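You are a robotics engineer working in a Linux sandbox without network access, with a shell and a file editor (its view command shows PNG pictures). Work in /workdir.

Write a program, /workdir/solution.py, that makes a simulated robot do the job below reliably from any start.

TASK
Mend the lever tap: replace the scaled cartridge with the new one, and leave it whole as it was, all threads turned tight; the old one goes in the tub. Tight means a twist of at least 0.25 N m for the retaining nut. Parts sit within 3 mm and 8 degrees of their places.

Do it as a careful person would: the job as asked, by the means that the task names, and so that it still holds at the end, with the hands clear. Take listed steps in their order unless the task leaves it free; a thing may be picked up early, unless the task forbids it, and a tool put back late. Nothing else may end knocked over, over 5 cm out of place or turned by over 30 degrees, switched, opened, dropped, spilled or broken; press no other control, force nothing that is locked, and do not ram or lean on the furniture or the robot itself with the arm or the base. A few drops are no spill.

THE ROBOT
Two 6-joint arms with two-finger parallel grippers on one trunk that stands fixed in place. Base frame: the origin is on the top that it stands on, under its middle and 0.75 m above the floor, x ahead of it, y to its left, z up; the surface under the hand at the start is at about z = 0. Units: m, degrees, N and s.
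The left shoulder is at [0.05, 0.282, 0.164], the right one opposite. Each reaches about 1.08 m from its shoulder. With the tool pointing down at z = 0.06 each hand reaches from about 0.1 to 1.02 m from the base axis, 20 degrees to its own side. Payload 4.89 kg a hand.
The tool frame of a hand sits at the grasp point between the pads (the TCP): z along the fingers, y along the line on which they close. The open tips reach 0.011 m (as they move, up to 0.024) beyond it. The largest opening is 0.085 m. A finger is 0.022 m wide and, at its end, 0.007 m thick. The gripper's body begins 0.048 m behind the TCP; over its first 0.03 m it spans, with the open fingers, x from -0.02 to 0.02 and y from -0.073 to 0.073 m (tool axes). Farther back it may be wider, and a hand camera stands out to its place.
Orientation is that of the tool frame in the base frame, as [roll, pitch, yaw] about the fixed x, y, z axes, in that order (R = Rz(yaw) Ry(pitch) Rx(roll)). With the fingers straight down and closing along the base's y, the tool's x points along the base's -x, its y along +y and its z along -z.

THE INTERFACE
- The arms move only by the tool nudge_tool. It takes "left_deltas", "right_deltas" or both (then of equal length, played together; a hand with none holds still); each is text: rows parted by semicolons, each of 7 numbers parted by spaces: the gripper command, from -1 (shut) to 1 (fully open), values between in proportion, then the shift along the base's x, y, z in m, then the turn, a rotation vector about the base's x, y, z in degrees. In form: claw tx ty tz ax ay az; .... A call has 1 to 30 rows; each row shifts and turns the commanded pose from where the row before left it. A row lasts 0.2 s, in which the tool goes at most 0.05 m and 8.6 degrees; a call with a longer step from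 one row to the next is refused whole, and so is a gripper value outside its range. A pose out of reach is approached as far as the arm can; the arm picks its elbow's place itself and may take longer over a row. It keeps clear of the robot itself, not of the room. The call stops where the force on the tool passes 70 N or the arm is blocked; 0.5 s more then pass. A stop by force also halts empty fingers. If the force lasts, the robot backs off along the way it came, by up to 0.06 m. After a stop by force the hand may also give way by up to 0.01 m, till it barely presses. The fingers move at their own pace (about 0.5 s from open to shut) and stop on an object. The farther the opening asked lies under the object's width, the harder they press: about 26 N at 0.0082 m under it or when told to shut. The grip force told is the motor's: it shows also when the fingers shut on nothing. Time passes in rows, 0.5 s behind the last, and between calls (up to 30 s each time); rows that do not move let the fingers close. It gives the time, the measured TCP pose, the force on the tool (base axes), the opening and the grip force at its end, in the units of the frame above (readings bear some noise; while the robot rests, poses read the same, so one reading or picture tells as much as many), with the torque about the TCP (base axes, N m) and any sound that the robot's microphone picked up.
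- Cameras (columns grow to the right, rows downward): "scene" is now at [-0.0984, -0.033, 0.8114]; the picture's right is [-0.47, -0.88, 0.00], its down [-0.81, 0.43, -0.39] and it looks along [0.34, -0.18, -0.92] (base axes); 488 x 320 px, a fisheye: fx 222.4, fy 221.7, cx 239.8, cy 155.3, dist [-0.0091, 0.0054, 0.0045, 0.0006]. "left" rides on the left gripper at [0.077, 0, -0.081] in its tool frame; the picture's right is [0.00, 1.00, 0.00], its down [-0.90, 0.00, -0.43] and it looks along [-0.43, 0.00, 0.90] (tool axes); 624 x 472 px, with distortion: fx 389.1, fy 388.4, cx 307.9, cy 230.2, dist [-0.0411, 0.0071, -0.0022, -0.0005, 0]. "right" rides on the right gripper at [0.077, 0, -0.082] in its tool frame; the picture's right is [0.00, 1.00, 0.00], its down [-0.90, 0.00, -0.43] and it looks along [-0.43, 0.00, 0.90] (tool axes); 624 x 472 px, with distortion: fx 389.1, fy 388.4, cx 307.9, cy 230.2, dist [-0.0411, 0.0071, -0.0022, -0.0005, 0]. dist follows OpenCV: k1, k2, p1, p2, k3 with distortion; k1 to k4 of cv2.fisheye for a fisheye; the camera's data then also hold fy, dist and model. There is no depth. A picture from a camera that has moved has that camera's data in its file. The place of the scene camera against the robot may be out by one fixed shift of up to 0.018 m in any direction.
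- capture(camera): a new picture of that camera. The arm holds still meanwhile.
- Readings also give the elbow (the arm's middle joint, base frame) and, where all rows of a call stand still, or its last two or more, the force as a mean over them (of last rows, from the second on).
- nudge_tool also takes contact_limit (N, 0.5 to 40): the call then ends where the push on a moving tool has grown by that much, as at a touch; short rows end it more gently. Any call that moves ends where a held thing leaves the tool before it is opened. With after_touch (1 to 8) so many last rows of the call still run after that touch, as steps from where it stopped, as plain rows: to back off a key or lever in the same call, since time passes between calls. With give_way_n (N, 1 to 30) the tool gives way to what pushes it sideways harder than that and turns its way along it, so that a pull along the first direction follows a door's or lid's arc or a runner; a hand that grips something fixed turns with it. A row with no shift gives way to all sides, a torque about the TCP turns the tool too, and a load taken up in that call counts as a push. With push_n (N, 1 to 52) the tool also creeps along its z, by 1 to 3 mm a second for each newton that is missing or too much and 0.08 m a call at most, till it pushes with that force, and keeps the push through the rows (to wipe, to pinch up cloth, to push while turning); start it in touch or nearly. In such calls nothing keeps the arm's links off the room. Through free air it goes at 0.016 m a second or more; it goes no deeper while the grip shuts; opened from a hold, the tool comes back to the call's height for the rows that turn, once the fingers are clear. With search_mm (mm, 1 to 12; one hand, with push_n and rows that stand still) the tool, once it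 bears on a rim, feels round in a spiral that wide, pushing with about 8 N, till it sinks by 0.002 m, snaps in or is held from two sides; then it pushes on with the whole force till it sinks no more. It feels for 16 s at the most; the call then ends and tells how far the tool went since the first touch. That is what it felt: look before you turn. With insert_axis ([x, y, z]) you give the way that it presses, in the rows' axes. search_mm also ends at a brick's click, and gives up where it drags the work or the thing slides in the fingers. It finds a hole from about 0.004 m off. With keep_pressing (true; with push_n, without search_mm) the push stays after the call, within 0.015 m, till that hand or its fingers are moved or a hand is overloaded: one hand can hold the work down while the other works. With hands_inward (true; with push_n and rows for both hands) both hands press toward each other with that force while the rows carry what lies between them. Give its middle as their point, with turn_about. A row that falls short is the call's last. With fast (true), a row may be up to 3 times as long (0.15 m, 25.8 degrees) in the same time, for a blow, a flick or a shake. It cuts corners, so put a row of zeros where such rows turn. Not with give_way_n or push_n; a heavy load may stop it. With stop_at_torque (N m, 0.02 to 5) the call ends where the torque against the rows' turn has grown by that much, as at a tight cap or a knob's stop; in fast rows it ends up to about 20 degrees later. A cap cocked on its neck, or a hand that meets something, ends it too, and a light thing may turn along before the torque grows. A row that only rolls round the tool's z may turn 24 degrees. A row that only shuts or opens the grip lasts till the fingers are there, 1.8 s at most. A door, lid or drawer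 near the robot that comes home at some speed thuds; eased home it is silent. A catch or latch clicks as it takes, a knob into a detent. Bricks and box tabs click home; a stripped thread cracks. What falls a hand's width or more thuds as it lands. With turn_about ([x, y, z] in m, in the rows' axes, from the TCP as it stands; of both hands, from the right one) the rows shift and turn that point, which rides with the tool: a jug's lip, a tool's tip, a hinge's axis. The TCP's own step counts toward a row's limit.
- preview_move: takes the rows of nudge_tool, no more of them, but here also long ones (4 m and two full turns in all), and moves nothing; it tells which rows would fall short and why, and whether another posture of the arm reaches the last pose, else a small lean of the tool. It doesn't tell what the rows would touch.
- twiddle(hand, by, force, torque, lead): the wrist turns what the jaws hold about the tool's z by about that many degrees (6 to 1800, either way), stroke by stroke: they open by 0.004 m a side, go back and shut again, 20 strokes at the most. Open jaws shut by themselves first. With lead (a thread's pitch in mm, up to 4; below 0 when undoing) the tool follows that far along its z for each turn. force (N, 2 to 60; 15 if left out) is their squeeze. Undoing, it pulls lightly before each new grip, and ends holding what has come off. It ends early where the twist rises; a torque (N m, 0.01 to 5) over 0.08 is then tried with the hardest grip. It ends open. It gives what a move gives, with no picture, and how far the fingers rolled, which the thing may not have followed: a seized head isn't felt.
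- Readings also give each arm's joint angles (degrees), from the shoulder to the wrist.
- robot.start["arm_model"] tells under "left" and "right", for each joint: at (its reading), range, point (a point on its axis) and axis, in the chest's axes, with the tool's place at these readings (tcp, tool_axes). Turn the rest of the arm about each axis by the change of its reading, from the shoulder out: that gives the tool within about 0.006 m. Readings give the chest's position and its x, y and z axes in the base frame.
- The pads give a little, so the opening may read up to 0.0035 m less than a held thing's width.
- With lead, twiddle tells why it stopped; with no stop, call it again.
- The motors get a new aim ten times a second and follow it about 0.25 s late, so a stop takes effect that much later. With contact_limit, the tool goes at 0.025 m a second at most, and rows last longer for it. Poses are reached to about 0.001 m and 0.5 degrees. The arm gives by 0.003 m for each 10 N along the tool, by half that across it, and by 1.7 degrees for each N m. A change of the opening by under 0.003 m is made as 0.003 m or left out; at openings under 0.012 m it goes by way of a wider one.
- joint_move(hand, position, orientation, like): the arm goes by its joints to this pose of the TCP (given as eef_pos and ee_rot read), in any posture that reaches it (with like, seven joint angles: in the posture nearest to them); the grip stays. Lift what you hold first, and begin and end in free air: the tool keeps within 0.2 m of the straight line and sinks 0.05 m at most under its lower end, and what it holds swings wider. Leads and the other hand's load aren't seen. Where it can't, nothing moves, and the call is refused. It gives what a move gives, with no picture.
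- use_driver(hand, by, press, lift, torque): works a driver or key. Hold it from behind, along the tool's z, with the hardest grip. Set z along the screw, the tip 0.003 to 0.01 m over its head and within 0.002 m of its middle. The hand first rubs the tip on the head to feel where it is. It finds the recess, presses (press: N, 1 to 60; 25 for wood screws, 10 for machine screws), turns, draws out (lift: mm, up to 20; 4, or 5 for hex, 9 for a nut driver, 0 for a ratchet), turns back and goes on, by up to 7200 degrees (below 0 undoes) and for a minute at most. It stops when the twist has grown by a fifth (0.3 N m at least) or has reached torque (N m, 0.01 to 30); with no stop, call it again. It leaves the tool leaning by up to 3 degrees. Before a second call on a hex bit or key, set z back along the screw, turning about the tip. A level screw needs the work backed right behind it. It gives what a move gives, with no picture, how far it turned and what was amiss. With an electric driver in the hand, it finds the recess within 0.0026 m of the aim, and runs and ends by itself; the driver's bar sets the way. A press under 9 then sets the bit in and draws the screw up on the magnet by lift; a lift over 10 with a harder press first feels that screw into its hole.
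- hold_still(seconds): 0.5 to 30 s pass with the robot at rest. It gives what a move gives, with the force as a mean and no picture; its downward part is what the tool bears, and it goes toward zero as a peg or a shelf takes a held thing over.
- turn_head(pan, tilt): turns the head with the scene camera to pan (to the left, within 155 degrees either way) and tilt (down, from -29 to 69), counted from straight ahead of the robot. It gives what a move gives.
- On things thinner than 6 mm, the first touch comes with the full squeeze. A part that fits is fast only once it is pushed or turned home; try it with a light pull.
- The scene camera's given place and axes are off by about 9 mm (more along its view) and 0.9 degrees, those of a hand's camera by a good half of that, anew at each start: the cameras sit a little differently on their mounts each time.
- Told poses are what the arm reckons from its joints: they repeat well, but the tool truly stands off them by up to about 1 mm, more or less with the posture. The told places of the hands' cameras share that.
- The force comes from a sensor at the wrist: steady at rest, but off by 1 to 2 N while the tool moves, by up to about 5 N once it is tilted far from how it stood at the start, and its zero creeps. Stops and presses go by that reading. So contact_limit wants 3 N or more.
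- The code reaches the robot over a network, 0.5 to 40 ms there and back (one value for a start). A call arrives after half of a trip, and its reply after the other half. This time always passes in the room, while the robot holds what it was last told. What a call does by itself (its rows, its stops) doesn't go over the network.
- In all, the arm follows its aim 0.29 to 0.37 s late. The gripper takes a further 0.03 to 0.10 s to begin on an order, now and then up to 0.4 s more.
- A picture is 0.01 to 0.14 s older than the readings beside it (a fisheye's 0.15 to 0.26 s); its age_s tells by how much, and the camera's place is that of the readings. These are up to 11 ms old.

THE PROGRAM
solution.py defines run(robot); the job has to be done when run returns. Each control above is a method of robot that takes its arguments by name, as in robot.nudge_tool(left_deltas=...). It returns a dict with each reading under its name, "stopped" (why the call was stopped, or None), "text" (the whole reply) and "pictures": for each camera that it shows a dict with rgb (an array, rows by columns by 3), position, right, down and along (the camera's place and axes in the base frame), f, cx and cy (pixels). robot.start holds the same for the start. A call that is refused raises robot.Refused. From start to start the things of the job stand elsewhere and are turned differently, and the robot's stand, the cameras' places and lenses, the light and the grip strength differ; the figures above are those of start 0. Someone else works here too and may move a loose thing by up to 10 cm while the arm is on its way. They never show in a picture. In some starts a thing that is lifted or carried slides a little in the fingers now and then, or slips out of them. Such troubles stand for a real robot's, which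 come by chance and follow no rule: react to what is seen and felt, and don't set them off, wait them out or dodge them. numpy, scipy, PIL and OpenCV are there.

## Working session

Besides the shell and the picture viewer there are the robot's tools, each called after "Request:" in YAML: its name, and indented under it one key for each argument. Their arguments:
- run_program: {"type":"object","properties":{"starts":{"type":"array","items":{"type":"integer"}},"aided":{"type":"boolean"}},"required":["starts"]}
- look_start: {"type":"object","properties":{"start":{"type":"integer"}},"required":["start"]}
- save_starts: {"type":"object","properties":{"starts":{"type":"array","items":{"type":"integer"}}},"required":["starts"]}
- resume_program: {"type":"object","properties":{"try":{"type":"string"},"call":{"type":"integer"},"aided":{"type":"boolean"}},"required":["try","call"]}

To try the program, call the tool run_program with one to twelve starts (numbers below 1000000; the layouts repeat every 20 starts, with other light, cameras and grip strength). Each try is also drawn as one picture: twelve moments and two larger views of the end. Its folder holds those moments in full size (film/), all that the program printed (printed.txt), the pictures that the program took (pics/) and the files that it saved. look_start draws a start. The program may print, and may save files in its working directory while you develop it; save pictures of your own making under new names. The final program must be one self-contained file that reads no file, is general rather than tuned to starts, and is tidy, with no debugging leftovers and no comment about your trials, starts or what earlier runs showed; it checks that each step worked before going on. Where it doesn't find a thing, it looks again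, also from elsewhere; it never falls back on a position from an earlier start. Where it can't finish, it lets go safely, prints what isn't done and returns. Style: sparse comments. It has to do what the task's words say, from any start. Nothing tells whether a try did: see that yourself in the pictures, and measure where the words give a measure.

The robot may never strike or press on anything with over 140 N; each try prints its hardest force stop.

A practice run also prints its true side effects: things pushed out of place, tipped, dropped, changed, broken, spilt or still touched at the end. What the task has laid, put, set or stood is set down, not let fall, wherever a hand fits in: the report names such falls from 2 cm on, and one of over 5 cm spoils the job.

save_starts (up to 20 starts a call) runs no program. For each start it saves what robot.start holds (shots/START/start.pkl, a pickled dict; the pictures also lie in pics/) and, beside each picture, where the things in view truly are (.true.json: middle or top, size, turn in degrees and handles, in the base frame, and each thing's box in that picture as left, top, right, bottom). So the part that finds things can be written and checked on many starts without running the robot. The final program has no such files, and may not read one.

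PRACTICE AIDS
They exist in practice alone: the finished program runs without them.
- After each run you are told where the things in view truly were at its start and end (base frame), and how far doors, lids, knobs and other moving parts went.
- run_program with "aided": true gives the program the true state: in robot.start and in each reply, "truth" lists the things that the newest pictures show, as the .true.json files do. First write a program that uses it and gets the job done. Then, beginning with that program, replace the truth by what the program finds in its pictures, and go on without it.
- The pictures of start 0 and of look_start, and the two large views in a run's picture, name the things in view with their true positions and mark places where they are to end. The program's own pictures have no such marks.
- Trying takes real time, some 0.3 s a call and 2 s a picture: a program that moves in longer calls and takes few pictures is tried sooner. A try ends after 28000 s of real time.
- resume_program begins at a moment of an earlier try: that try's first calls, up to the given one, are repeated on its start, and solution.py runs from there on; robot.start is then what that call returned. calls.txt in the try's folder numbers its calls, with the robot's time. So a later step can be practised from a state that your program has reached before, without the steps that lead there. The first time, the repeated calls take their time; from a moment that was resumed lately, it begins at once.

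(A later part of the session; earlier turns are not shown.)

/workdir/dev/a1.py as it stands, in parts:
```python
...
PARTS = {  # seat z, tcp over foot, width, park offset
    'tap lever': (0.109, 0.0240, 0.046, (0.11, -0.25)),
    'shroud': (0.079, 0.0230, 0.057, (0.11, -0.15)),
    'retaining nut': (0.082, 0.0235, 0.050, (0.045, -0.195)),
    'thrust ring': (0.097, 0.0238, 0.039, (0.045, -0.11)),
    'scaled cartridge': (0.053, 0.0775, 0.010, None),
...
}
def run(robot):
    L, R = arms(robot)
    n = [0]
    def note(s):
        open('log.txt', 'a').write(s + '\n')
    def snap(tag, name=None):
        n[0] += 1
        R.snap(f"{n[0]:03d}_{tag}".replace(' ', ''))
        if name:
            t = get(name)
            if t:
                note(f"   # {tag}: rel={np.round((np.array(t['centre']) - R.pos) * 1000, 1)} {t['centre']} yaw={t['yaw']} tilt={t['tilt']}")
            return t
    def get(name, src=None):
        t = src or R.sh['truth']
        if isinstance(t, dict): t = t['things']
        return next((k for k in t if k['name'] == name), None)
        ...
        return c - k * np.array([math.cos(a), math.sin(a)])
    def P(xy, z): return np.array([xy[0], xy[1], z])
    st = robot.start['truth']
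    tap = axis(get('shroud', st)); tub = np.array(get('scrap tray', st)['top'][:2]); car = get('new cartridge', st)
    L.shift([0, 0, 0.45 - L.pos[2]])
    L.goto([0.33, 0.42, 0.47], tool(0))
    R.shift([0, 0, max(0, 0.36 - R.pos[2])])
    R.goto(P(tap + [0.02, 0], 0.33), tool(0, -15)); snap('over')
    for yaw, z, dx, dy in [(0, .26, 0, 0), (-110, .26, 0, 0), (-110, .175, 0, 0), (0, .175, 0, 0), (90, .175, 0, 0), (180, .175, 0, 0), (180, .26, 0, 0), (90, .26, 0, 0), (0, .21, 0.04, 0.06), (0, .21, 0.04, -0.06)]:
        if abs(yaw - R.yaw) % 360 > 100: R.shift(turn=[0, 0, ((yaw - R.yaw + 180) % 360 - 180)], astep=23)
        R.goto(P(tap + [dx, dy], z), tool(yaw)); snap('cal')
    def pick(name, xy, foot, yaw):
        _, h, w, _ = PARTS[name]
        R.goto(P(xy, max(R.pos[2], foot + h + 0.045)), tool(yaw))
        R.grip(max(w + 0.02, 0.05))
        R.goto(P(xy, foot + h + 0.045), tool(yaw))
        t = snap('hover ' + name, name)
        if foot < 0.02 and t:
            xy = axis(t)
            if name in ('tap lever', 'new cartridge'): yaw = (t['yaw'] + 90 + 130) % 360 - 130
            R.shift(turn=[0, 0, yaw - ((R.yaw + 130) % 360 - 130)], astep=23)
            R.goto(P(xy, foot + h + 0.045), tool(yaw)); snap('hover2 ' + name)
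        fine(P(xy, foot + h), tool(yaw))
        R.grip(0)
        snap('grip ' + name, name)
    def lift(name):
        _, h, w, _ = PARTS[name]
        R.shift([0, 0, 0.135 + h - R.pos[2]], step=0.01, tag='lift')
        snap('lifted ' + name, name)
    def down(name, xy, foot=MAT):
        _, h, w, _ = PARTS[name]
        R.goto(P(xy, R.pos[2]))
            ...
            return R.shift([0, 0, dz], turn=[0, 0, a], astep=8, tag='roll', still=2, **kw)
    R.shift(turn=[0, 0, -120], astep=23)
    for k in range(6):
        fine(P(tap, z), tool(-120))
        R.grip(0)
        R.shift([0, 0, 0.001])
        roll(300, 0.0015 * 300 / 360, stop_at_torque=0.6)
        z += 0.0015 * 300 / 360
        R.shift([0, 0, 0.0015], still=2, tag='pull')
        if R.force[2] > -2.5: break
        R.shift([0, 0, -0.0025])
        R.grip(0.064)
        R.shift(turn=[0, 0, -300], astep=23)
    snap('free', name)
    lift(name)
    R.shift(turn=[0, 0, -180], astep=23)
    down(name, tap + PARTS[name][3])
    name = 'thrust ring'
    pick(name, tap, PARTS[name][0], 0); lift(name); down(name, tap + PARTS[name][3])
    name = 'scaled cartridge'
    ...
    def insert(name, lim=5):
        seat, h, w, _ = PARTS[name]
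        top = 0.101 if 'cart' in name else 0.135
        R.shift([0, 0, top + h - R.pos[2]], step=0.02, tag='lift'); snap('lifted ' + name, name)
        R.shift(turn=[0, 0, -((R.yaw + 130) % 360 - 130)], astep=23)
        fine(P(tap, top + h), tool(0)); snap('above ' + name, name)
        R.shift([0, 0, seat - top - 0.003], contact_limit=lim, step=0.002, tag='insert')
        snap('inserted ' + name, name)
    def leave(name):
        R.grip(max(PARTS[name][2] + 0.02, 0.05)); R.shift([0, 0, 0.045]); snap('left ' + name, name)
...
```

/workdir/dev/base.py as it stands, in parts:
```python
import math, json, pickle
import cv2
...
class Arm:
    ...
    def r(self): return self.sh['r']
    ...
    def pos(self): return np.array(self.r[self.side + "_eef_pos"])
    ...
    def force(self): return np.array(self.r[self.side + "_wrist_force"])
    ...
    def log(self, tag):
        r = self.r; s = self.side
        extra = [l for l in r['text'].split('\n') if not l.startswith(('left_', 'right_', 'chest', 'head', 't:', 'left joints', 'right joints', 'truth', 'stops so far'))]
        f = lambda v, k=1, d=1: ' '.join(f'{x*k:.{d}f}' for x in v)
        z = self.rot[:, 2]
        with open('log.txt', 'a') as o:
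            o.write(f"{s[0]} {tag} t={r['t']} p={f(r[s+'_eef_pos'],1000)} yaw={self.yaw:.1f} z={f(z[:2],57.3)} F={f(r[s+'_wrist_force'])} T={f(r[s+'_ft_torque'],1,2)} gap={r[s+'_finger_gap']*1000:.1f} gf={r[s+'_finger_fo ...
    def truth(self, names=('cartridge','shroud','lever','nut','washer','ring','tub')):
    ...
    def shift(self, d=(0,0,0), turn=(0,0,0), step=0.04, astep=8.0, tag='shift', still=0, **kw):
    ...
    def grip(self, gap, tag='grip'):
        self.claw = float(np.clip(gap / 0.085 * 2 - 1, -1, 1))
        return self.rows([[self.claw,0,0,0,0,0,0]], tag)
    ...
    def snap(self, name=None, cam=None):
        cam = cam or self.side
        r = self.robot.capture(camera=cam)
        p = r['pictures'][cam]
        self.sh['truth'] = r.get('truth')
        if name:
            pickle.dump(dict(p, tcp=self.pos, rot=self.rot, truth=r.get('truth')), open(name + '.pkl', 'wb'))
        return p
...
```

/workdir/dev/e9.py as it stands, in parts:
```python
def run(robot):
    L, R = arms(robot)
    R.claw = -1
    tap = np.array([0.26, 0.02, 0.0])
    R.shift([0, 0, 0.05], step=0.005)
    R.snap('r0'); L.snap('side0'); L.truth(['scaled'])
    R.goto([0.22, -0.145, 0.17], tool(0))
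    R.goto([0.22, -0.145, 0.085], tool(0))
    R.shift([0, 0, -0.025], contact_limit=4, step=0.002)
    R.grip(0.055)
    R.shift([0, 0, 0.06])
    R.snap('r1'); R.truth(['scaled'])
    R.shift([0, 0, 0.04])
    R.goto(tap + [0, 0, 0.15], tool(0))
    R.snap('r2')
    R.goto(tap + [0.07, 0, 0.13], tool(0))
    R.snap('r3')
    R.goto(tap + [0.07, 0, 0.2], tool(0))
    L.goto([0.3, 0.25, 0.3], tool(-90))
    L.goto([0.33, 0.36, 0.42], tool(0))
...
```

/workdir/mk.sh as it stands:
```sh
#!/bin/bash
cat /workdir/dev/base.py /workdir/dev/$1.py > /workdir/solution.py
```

```bash
cd /workdir; for d in $(ls -d runs/* | tail -4); do echo $d; tail -13 $d/log.txt | sed 's/yaw=.* F=/F=/; s/size.*tilt/tilt/' | cut -c1-130; done
```

```text
runs/012_start1
r grip t=9.0 p=260.3 20.0 133.0 F=0.2 -0.2 0.0 T=0.03 0.04 -0.01 gap=50.1 gf=0.0  
r grip t=10.8 p=260.3 19.9 133.2 F=1.4 -3.0 0.2 T=-0.16 -0.03 -0.01 gap=45.6 gf=38.7  
r pull t=11.7 p=260.3 20.0 133.2 F=1.6 -2.7 0.6 T=-0.19 0.00 -0.01 gap=45.6 gf=38.3  
r pull t=12.6 p=260.3 20.0 133.2 F=1.5 -2.3 -2.0 T=-0.17 -0.08 0.00 gap=45.6 gf=38.7  
r pull t=13.5 p=260.1 20.5 134.8 F=1.3 -1.3 -1.3 T=0.01 0.04 -0.01 gap=45.6 gf=39.0 ['heard: pop']
r pull t=14.4 p=260.1 20.5 135.1 F=0.4 -0.3 -2.0 T=0.01 0.02 -0.02 gap=45.6 gf=38.8  
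r pull t=15.3 p=260.1 20.4 135.8 F=0.1 -0.2 -2.0 T=0.01 -0.01 -0.02 gap=45.6 gf=39.0  
r pull t=16.1 p=260.1 20.4 136.3 F=-0.1 -0.5 -1.9 T=0.09 -0.03 -0.02 gap=45.6 gf=38.9  
r pull t=17.0 p=260.2 20.3 137.4 F=0.1 -0.7 -1.9 T=0.12 0.01 -0.02 gap=45.6 gf=38.2  
r pull t=17.9 p=260.0 20.2 137.8 F=0.2 -0.5 -1.9 T=0.10 0.02 -0.02 gap=45.6 gf=39.0  
r shift t=19.6 p=260.2 20.2 159.0 F=0.5 -0.1 -2.3 T=0.02 0.07 -0.03 gap=45.6 gf=38.7  
   {name: shroud, centre: [0.26, 0.02, 0.094], tilt: 0, foot_top_z: [0.079, 0.109]}
   {name: tap lever, centre: [0.229, 0.02, 0.15], tilt: 0, foot_top_z: [0.135, 0.165]}
runs/012_start2
r grip t=9.1 p=260.2 20.1 133.9 F=0.1 0.2 0.4 T=-0.04 0.00 -0.01 gap=49.9 gf=0.1  
r grip t=10.7 p=260.2 20.0 134.0 F=0.1 0.2 0.5 T=-0.04 0.01 0.00 gap=45.5 gf=30.8  
r pull t=12.4 p=260.2 20.0 134.0 F=0.2 0.8 -2.9 T=-0.02 -0.07 0.00 gap=45.5 gf=30.5  
r pull t=13.3 p=260.2 19.9 134.0 F=0.1 0.7 -3.2 T=-0.07 -0.03 -0.02 gap=45.5 gf=30.5  
r pull t=14.1 p=260.2 19.9 134.0 F=0.0 0.9 -6.3 T=-0.05 -0.08 -0.01 gap=45.5 gf=30.5  
r pull t=15.0 p=260.0 20.2 138.0 F=0.0 0.2 -1.5 T=-0.03 -0.03 -0.05 gap=45.5 gf=30.5 ['heard: pop']
r pull t=15.8 p=259.9 20.1 138.3 F=-0.1 0.2 -1.8 T=-0.02 -0.05 -0.04 gap=45.5 gf=30.2  
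r pull t=16.7 p=259.9 20.2 139.0 F=-0.1 0.1 -1.3 T=-0.02 -0.04 -0.03 gap=45.5 gf=30.7  
r pull t=17.5 p=259.9 20.3 139.5 F=0.1 0.0 -1.8 T=0.00 0.00 -0.04 gap=45.5 gf=30.4  
r pull t=18.4 p=260.1 20.2 139.9 F=0.5 0.0 -1.3 T=-0.03 0.06 -0.04 gap=45.5 gf=31.5  
r shift t=20.0 p=259.5 20.8 160.6 F=0.0 -0.6 -2.0 T=0.08 0.00 -0.02 gap=45.5 gf=30.4  
   {name: shroud, centre: [0.26, 0.02, 0.094], tilt: 0, foot_top_z: [0.079, 0.109]}
   {name: tap lever, centre: [0.229, 0.021, 0.151], tilt: 0, foot_top_z: [0.136, 0.166]}
runs/012_start3
r grip t=8.8 p=210.8 19.1 133.4 F=0.1 -0.1 0.2 T=0.01 0.01 0.01 gap=50.0 gf=0.1  
r grip t=10.6 p=210.8 19.4 133.6 F=1.4 3.1 0.2 T=-0.02 -0.06 0.01 gap=45.5 gf=36.7 ['heard: pop']
r pull t=11.6 p=210.7 19.5 133.9 F=0.0 0.9 0.1 T=-0.04 -0.02 0.02 gap=45.5 gf=36.9  
r pull t=12.4 p=210.6 19.8 134.2 F=-0.3 0.5 0.3 T=-0.03 -0.05 0.01 gap=45.5 gf=36.3  
r pull t=13.3 p=210.9 19.5 135.2 F=-0.2 0.4 -1.5 T=-0.04 -0.07 0.00 gap=45.5 gf=37.4  
r pull t=14.1 p=210.8 19.5 135.7 F=0.0 0.4 -1.7 T=-0.04 -0.03 0.00 gap=45.5 gf=37.2  
r pull t=15.0 p=210.5 19.6 136.3 F=0.1 0.3 -1.6 T=-0.05 -0.02 0.00 gap=45.5 gf=36.9  
r pull t=15.9 p=210.6 19.7 137.1 F=-0.2 0.4 -1.5 T=-0.06 -0.06 0.00 gap=45.5 gf=36.7  
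r pull t=16.7 p=210.6 19.8 137.7 F=-0.2 0.4 -1.7 T=-0.07 -0.06 0.00 gap=45.5 gf=36.5  
r pull t=17.6 p=210.8 19.6 138.6 F=-0.1 0.3 -1.5 T=-0.06 -0.06 -0.01 gap=45.5 gf=36.8  
r shift t=19.2 p=210.3 19.2 159.1 F=-0.3 -0.2 -1.5 T=0.02 -0.06 0.01 gap=45.5 gf=37.1  
   {name: shroud, centre: [0.21, 0.02, 0.094], tilt: 0, foot_top_z: [0.079, 0.109]}
   {name: tap lever, centre: [0.179, 0.019, 0.15], tilt: 0, foot_top_z: [0.134, 0.165]}
runs/012_start5
r grip t=7.5 p=259.7 119.8 133.7 F=-0.2 0.1 -0.2 T=0.01 0.00 0.03 gap=49.9 gf=0.0  
r grip t=9.1 p=259.7 119.8 134.1 F=0.1 0.4 -0.3 T=-0.05 0.04 0.00 gap=45.5 gf=25.8 ['heard: pop']
r pull t=9.9 p=259.7 119.8 134.1 F=0.2 0.5 -0.3 T=-0.06 0.06 0.00 gap=45.5 gf=25.6  
r pull t=10.8 p=259.6 119.8 135.1 F=0.1 0.5 -0.4 T=-0.06 0.04 0.02 gap=45.5 gf=25.6  
r pull t=11.6 p=259.6 119.8 135.5 F=0.1 0.9 -1.5 T=-0.11 0.04 0.02 gap=45.5 gf=25.7  
r pull t=12.4 p=259.8 119.8 136.1 F=0.5 0.9 -2.1 T=-0.14 0.07 0.04 gap=45.5 gf=25.8  
r pull t=13.2 p=259.8 119.8 137.1 F=0.4 0.5 -1.6 T=-0.09 0.06 0.03 gap=45.5 gf=25.4  
r pull t=14.0 p=259.7 119.7 137.6 F=0.3 0.5 -2.1 T=-0.09 0.04 0.02 gap=45.5 gf=25.1  
r pull t=14.8 p=259.7 119.7 138.3 F=0.5 0.4 -2.1 T=-0.07 0.07 0.03 gap=45.5 gf=25.8  
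r pull t=15.7 p=259.6 119.8 139.2 F=0.0 -0.4 -1.7 T=0.04 0.01 0.01 gap=45.5 gf=25.8  
r shift t=17.3 p=259.7 119.6 159.7 F=-0.3 -0.2 -1.7 T=0.01 -0.04 0.04 gap=45.5 gf=25.6  
   {name: shroud, centre: [0.26, 0.12, 0.094], tilt: 0, foot_top_z: [0.079, 0.109]}
   {name: tap lever, centre: [0.229, 0.12, 0.15], tilt: 0, foot_top_z: [0.135, 0.165]}
```

```bash
cd /workdir; python3 - <<'EOF'
s=open('dev/base.py').read()
s=s.replace("import math, json, pickle","import math, json, pickle, time\nT0 = time.time()").replace("""{s[0]} {tag} t={r['t']}""","""{s[0]} {tag} w={time.time()-T0:.0f} t={r['t']}""")
open('dev/base.py','w').write(s)
s=open('dev/a1.py').read()
s=s.replace("(0.109, 0.0240,","(0.109, 0.0255,")
s=s.replace("def run(robot):\n","class Abort(Exception): pass\ndef run(robot):\n    try: go(robot)\n    except Abort as e: print('ABORT', e)\ndef go(robot):\n")
s=s.replace("""tilt={t['tilt']}")
""","""tilt={t['tilt']}")
                if t['tilt'] > 8: raise Abort(tag)
                if tag.split()[0] in ('lifted', 'carried', 'above') and abs(t['foot_top_z'][0] + PARTS[name][1] - R.pos[2]) > 0.018: raise Abort(tag)
""")
s=s.replace("""        R.grip(0)
        snap('grip ' + name, name)""","""        R.grip(w + 0.005)
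        R.grip(0)
        snap('grip ' + name, name)
        if foot > 0.02 and name in ('tap lever', 'shroud'): R.shift([0, 0, 0.006], step=0.0007, tag='pull')""")
s=s.replace("""        snap('lifted ' + name, name)
    def down""","""        snap('lifted ' + name, name)
        if name == 'tap lever' and get('shroud')['centre'][2] > 0.097: raise Abort('shroud came')
    def down""")
s=s.replace("""        R.shift([0, 0, 0.0015], still=2, tag='pull')
        if R.force[2] > -2.5: break
        R.shift([0, 0, -0.0025])
""","""        z1 = R.pos[2]
        if k >= 4:
            R.shift([0, 0, 0.003], still=2, tag='pull')
            if R.pos[2] - z1 > 0.002: break
            R.shift([0, 0, -0.003])
        R.shift([0, 0, -0.001])
""")
s=s.replace("""        R.grip(0)
        R.shift([0, 0, 0.001])""","""        R.grip(0.055)
        R.grip(0)
        R.shift([0, 0, 0.001])""")
s=s.replace("""        snap('inserted ' + name, name)
""","""        t = snap('inserted ' + name, name)
        if t['foot_top_z'][0] > seat + 0.0075: raise Abort('stuck ' + name)
""")
s=s.replace("(0, .21, 0.04, 0.06), (0, .21, 0.04, -0.06)]","(0, .21, 0.04, 0.06)]")
open('dev/a1.py','w').write(s)
EOF
./mk.sh a1; cat > dev/lg.sh <<'EOF'
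#!/bin/bash
grep -v "^. goto\|^r shift.*gf=[0-9.]* *$\|^r grip.*gf=0" $1/log.txt | sed 's/ z=[-0-9. ]*F=/ F=/' | cut -c1-${2:-140}
EOF
chmod +x dev/lg.sh
```

```text
(no output)
```

Request:
run_program:
  starts: [1,3]
  aided: true

```text
start 1: the program ran to its end; ended at 224 s after 183 calls; force stops 0; side effects: none; picture: runs/013_start1/film.png
truly, at the start (base frame, m): new cartridge middle [0.2, 0.165, 0.041], turned -102.0 degrees; shroud middle [0.26, 0.02, 0.094], turned -90.0 degrees; tap lever middle [0.229, 0.02, 0.124], turned -90.0 degrees; scrap tray top [0.22, -0.145, 0.009], turned -90.0 degrees; blue cold water paddle middle [0.45, 0.348, 0.2], turned to -0.0 degrees (shut 0.0, open 20.0); bottle seat middle [0.613, 0.396, 0.353], turned -92.0 degrees; leaflet middle [0.573, -0.282, 0.133], turned -84.0 degrees; red hot water paddle middle [0.454, 0.451, 0.2], turned to -0.0 degrees (shut 0.0, open 20.0); water dispenser middle [0.59, 0.397, 0.193], turned -92.0 degrees; grey and yellow cloth middle [0.573, 0.123, 0.011], its own corners [[0.491, 0.19, 0.003], [0.442, 0.195, 0.003], [0.55, 0.228, 0.003], [0.482, 0.155, 0.008]], 32% lying open; drip tray grille middle [0.482, 0.402, 0.028], turned -92.0 degrees; drip tray middle [0.482, 0.402, 0.019], turned -92.0 degrees; lever tap kit board middle [0.285, 0.02, 0.003], turned -90.0 degrees; dispenser cord middle [0.68, -0.277, -0.073]; tub middle [0.22, -0.145, 0.02], turned -90.0 degrees; lever tap middle [0.235, 0.02, 0.048], turned -90.0 degrees
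truly, at the end (base frame, m): new cartridge middle [0.2, 0.165, 0.041], turned -99.0 degrees; thrust ring middle [0.304, -0.09, 0.008], turned -90.0 degrees; retaining nut middle [0.305, -0.175, 0.017], turned 154.0 degrees; shroud middle [0.37, -0.13, 0.02], turned -90.0 degrees; tap lever middle [0.339, -0.233, 0.02], turned -87.0 degrees; scaled cartridge middle [0.219, -0.145, 0.045], turned -90.0 degrees; scrap tray top [0.22, -0.145, 0.009], turned -90.0 degrees; lever tap middle [0.236, 0.02, 0.048], turned -90.0 degrees; lever tap kit board middle [0.285, 0.02, 0.003], turned -90.0 degrees; bottle seat middle [0.613, 0.396, 0.353], turned -92.0 degrees; red hot water paddle middle [0.454, 0.451, 0.2], turned to -0.0 degrees (shut 0.0, open 20.0); blue cold water paddle middle [0.45, 0.348, 0.2], turned to -0.0 degrees (shut 0.0, open 20.0); tub middle [0.22, -0.145, 0.02], turned -90.0 degrees; water dispenser middle [0.59, 0.397, 0.193], turned -92.0 degrees; drip tray grille middle [0.482, 0.402, 0.028], turned -92.0 degrees; drip tray middle [0.482, 0.402, 0.019], turned -92.0 degrees
truly, parts that move: blue cold water paddle turns from 0 (shut) to 20 (open) degrees: -0 at the start, -0 to -0 on the way, -0 at the end; red hot water paddle turns from 0 (shut) to 20 (open) degrees: -0 at the start, -0 to -0 on the way, -0 at the end
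ABORT lifted new cartridge

start 3: the program ran to its end; ended at 224 s after 188 calls; force stops 0; side effects: none; picture: runs/013_start3/film.png
truly, at the start (base frame, m): new cartridge middle [0.144, 0.155, 0.041], turned 145.0 degrees; shroud middle [0.21, 0.02, 0.094], turned -90.0 degrees; tap lever middle [0.179, 0.02, 0.124], turned -90.0 degrees; scrap tray top [0.17, -0.145, 0.009], turned -90.0 degrees; blue cold water paddle middle [0.4, 0.348, 0.2], turned to -0.0 degrees (shut 0.0, open 20.0); leaflet middle [0.51, -0.24, 0.133], turned -90.0 degrees; red hot water paddle middle [0.404, 0.451, 0.2], turned to -0.0 degrees (shut 0.0, open 20.0); water dispenser middle [0.54, 0.397, 0.193], turned -92.0 degrees; grey and yellow cloth middle [0.523, 0.123, 0.011], its own corners [[0.441, 0.19, 0.003], [0.392, 0.195, 0.003], [0.5, 0.228, 0.003], [0.432, 0.155, 0.008]], 32% lying open; lever tap middle [0.185, 0.02, 0.048], turned -90.0 degrees; lever tap kit board middle [0.235, 0.02, 0.003], turned -90.0 degrees; drip tray grille middle [0.432, 0.402, 0.028], turned -92.0 degrees; drip tray middle [0.432, 0.402, 0.019], turned -92.0 degrees
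truly, at the end (base frame, m): new cartridge middle [0.144, 0.155, 0.041], turned 145.0 degrees; thrust ring middle [0.255, -0.09, 0.008], turned -90.0 degrees; retaining nut middle [0.255, -0.175, 0.017], turned 144.0 degrees; shroud middle [0.32, -0.13, 0.02], turned -90.0 degrees; tap lever middle [0.291, -0.232, 0.02], turned -87.0 degrees; scaled cartridge middle [0.169, -0.145, 0.045], turned -90.0 degrees; scrap tray top [0.17, -0.145, 0.009], turned -90.0 degrees; lever tap middle [0.186, 0.02, 0.048], turned -90.0 degrees; lever tap kit board middle [0.235, 0.02, 0.003], turned -90.0 degrees; bottle seat middle [0.563, 0.396, 0.353], turned -92.0 degrees; red hot water paddle middle [0.404, 0.451, 0.2], turned to -0.0 degrees (shut 0.0, open 20.0); blue cold water paddle middle [0.4, 0.348, 0.2], turned to -0.0 degrees (shut 0.0, open 20.0); tub middle [0.17, -0.145, 0.02], turned -90.0 degrees; water dispenser middle [0.54, 0.397, 0.193], turned -92.0 degrees; grey and yellow cloth middle [0.523, 0.123, 0.011], its own corners [[0.441, 0.19, 0.003], [0.392, 0.195, 0.003], [0.5, 0.228, 0.003], [0.432, 0.155, 0.008]], 32% lying open; drip tray grille middle [0.432, 0.402, 0.028], turned -92.0 degrees
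truly, parts that move: blue cold water paddle turns from 0 (shut) to 20 (open) degrees: -0 at the start, -0 to -0 on the way, -0 at the end; red hot water paddle turns from 0 (shut) to 20 (open) degrees: -0 at the start, -0 to -0 on the way, -0 at the end
ABORT lifted new cartridge
```

```bash
cd /workdir; for d in $(ls -d runs/* | tail -2); do echo $d; cat $d/printed.txt; tail -1 $d/log.txt; done; dev/lg.sh $(ls -d runs/* | tail -2 | head -1)
```

```text
runs/013_start1
ABORT lifted new cartridge
   # lifted new cartridge: rel=[  -1.4    0.7 -131.6] [0.2, 0.165, 0.041] yaw=-99.0 tilt=0
runs/013_start3
ABORT lifted new cartridge
   # lifted new cartridge: rel=[  -5.4   10.8 -130.8] [0.144, 0.155, 0.041] yaw=145.0 tilt=0
l shift w=1 t=1.1 p=417.6 224.9 449.6 yaw=-0.0 F=-0.2 -0.5 -0.8 T=0.08 -0.03 -0.01 gap=85.2 gf=0.1  
   # hover tap lever: rel=[-31.4   0.  -55.9] [0.229, 0.02, 0.124] yaw=-90.0 tilt=0
r grip w=52 t=37.0 p=260.2 20.0 134.4 yaw=0.1 F=0.2 -0.3 0.1 T=0.03 0.03 0.00 gap=45.6 gf=38.6  
   # grip tap lever: rel=[-31.2   0.  -10.4] [0.229, 0.02, 0.124] yaw=-90.0 tilt=0
r pull w=59 t=39.5 p=260.4 20.2 140.5 yaw=0.1 F=0.6 -0.2 -1.7 T=0.03 0.09 -0.03 gap=45.6 gf=38.2 ['heard: pop']
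r lift w=61 t=40.6 p=260.3 20.2 161.3 yaw=0.1 F=0.4 -0.6 -2.4 T=0.09 0.08 -0.06 gap=45.6 gf=38.5  
   # lifted tap lever: rel=[-30.3  -0.2 -10.3] [0.23, 0.02, 0.151] yaw=-90.0 tilt=0
   # carried tap lever: rel=[-30.2  -0.2 -10.4] [0.339, -0.231, 0.046] yaw=-90.0 tilt=0
r set w=74 t=47.7 p=369.8 -230.6 30.2 yaw=0.1 F=0.8 -0.4 0.2 T=0.07 0.06 0.00 gap=45.6 gf=38.7 ['STOP : the force on the tool changed ']
   # set tap lever: rel=[-30.3  -0.4 -55. ] [0.339, -0.231, 0.02] yaw=-90.0 tilt=0
   # hover shroud: rel=[  0.1   0.1 -53.4] [0.26, 0.02, 0.094] yaw=-90.0 tilt=0
r grip w=93 t=59.2 p=260.0 19.8 102.1 yaw=-0.4 F=0.0 -0.3 0.3 T=0.02 -0.01 -0.02 gap=56.7 gf=38.3  
   # grip shroud: rel=[ 0.   0.2 -8.1] [0.26, 0.02, 0.094] yaw=-90.0 tilt=0
r pull w=101 t=61.7 p=260.2 20.1 108.3 yaw=-0.4 F=-0.1 -0.4 -0.9 T=0.06 -0.01 -0.02 gap=56.7 gf=38.2 ['heard: pop']
r lift w=104 t=63.4 p=260.3 19.9 157.9 yaw=-0.4 F=-0.1 -0.6 -1.0 T=0.08 0.00 -0.03 gap=56.7 gf=38.8  
   # lifted shroud: rel=[-0.3  0.1 -7.9] [0.26, 0.02, 0.15] yaw=-90.0 tilt=0
   # carried shroud: rel=[ 0.3  0.2 -8.5] [0.37, -0.13, 0.044] yaw=-90.0 tilt=0
r set w=121 t=69.9 p=370.5 -129.8 27.8 yaw=-0.4 F=0.2 0.2 0.4 T=0.01 -0.03 -0.01 gap=56.7 gf=38.2 ['STOP : the force on the tool changed ']
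   # set shroud: rel=[ -0.1   0.  -53.2] [0.37, -0.13, 0.02] yaw=-90.0 tilt=0
   # hover retaining nut: rel=[  0.3  -0.4 -56.9] [0.26, 0.02, 0.093] yaw=-90.0 tilt=0
r grip w=147 t=81.3 p=259.8 20.1 105.5 yaw=-119.8 F=0.4 0.4 -0.3 T=-0.13 -0.25 0.17 gap=50.7 gf=38.2  
r roll w=171 t=87.1 p=259.8 20.1 106.9 yaw=-179.8 F=0.4 -0.1 -3.6 T=0.09 0.06 -0.07 gap=50.7 gf=38.3  
r grip w=196 t=98.1 p=259.8 19.8 106.9 yaw=-119.8 F=-0.8 -0.2 0.2 T=0.24 0.19 0.02 gap=50.7 gf=38.4  
r roll w=218 t=103.8 p=259.7 20.1 108.1 yaw=-179.8 F=0.6 -0.9 -3.8 T=0.11 0.06 -0.03 gap=50.7 gf=37.9  
r grip w=241 t=114.8 p=260.2 20.5 108.3 yaw=-120.0 F=0.4 -1.0 -0.1 T=0.14 0.10 -0.01 gap=50.1 gf=39.0  
r roll w=263 t=120.5 p=260.6 20.2 109.5 yaw=-179.7 F=1.4 -3.9 -3.6 T=0.12 0.03 -0.03 gap=50.1 gf=38.5  
r grip w=285 t=132.5 p=260.1 19.9 109.7 yaw=-120.3 F=1.0 -1.5 2.2 T=0.07 0.18 -0.01 gap=50.7 gf=38.9  
r roll w=301 t=137.2 p=259.9 20.2 111.0 yaw=179.9 F=0.5 -0.3 -3.5 T=0.07 0.05 -0.04 gap=50.7 gf=38.3  
r grip w=319 t=146.6 p=259.8 20.3 110.7 yaw=-120.1 F=0.4 -0.3 0.0 T=0.04 0.09 -0.01 gap=50.7 gf=38.0  
r roll w=339 t=152.3 p=260.2 20.3 113.4 yaw=179.9 F=0.5 -0.6 -1.6 T=0.08 0.10 -0.05 gap=50.4 gf=37.3  
r pull w=342 t=153.6 p=259.2 20.0 116.5 yaw=179.9 F=0.8 -0.3 -2.0 T=0.04 0.12 -0.04 gap=50.4 gf=37.3  
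   # free: rel=[ -0.2   0.  -12.5] [0.259, 0.02, 0.104] yaw=-26.0 tilt=0
r lift w=349 t=156.2 p=259.8 20.1 157.7 yaw=179.9 F=0.6 -0.3 -1.6 T=0.03 0.11 -0.02 gap=50.4 gf=37.7  
   # lifted retaining nut: rel=[  0.2  -0.1 -12.7] [0.26, 0.02, 0.145] yaw=-26.0 tilt=0
   # carried retaining nut: rel=[  0.5  -0.1 -12.7] [0.305, -0.175, 0.041] yaw=154.0 tilt=0
r set w=373 t=165.1 p=304.9 -174.9 29.4 yaw=-0.1 F=0.6 -0.6 0.6 T=0.12 0.10 0.00 gap=50.4 gf=37.5 ['STOP : the force on the tool changed ']
   # set retaining nut: rel=[  0.    0.  -57.3] [0.305, -0.175, 0.017] yaw=154.0 tilt=0
   # hover thrust ring: rel=[ -0.5   0.2 -67.7] [0.26, 0.02, 0.099] yaw=-90.0 tilt=0
r grip w=400 t=178.2 p=260.2 19.5 121.3 yaw=0.2 F=0.7 -0.3 0.0 T=0.05 0.11 0.00 gap=38.4 gf=38.6  
   # grip thrust ring: rel=[ -0.2   0.5 -22.3] [0.26, 0.02, 0.099] yaw=-90.0 tilt=0
r lift w=405 t=179.7 p=259.8 19.1 158.4 yaw=0.2 F=0.7 -0.5 -1.5 T=0.07 0.10 -0.03 gap=38.4 gf=39.4  
   # lifted thrust ring: rel=[  0.2  -0.1 -21.4] [0.26, 0.019, 0.137] yaw=-90.0 tilt=0
   # carried thrust ring: rel=[  0.4   0.3 -21.6] [0.305, -0.09, 0.032] yaw=-90.0 tilt=0
r set w=421 t=185.8 p=304.5 -90.5 29.2 yaw=0.2 F=0.6 -0.6 0.4 T=0.09 0.08 0.00 gap=38.4 gf=39.1 ['STOP : the force on the tool changed ']
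   # set thrust ring: rel=[ -1.2   0.4 -66.5] [0.304, -0.09, 0.008] yaw=-90.0 tilt=0
   # hover scaled cartridge: rel=[ -2.4  -0.5 -86.9] [0.258, 0.02, 0.089] yaw=-90.0 tilt=0
r grip w=444 t=197.6 p=259.6 19.9 130.2 yaw=0.2 F=0.3 -0.9 -0.1 T=0.10 0.06 -0.02 gap=9.9 gf=38.3  
   # grip scaled cartridge: rel=[ -1.6   0.1 -41.2] [0.258, 0.02, 0.089] yaw=-90.0 tilt=0
r lift w=450 t=199.5 p=259.6 19.7 183.4 yaw=0.2 F=0.6 -0.7 -1.8 T=0.08 0.11 -0.01 gap=9.9 gf=38.9  
   # lifted scaled cartridge: rel=[ -1.6   0.3 -41.4] [0.258, 0.02, 0.142] yaw=-90.0 tilt=0
   # carried scaled cartridge: rel=[ -1.9   0.  -41.1] [0.218, -0.145, 0.071] yaw=-90.0 tilt=0
r set w=466 t=205.9 p=220.7 -144.7 86.5 yaw=0.2 F=0.5 -0.1 0.3 T=0.00 0.10 0.00 gap=9.9 gf=38.8 ['STOP : the force on the tool changed ']
   # set scaled cartridge: rel=[ -1.    0.1 -85.7] [0.219, -0.145, 0.045] yaw=-90.0 tilt=0
   # hover new cartridge: rel=[ -2.2   0.2 -86.5] [0.2, 0.165, 0.041] yaw=-102.0 tilt=0
r grip w=498 t=222.5 p=201.4 164.5 81.3 yaw=-11.8 F=0.5 -0.6 -0.3 T=0.06 0.13 -0.01 gap=9.9 gf=38.6  
   # grip new cartridge: rel=[ -1.4   0.5 -40.3] [0.2, 0.165, 0.041] yaw=-102.0 tilt=0
r lift w=503 t=224.0 p=201.4 164.3 172.6 yaw=-11.8 F=0.6 -0.2 -1.4 T=0.02 0.12 -0.02 gap=0.0 gf=31.3 ['STOP  the held thing left the tool; t
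   # lifted new cartridge: rel=[  -1.4    0.7 -131.6] [0.2, 0.165, 0.041] yaw=-99.0 tilt=0
```

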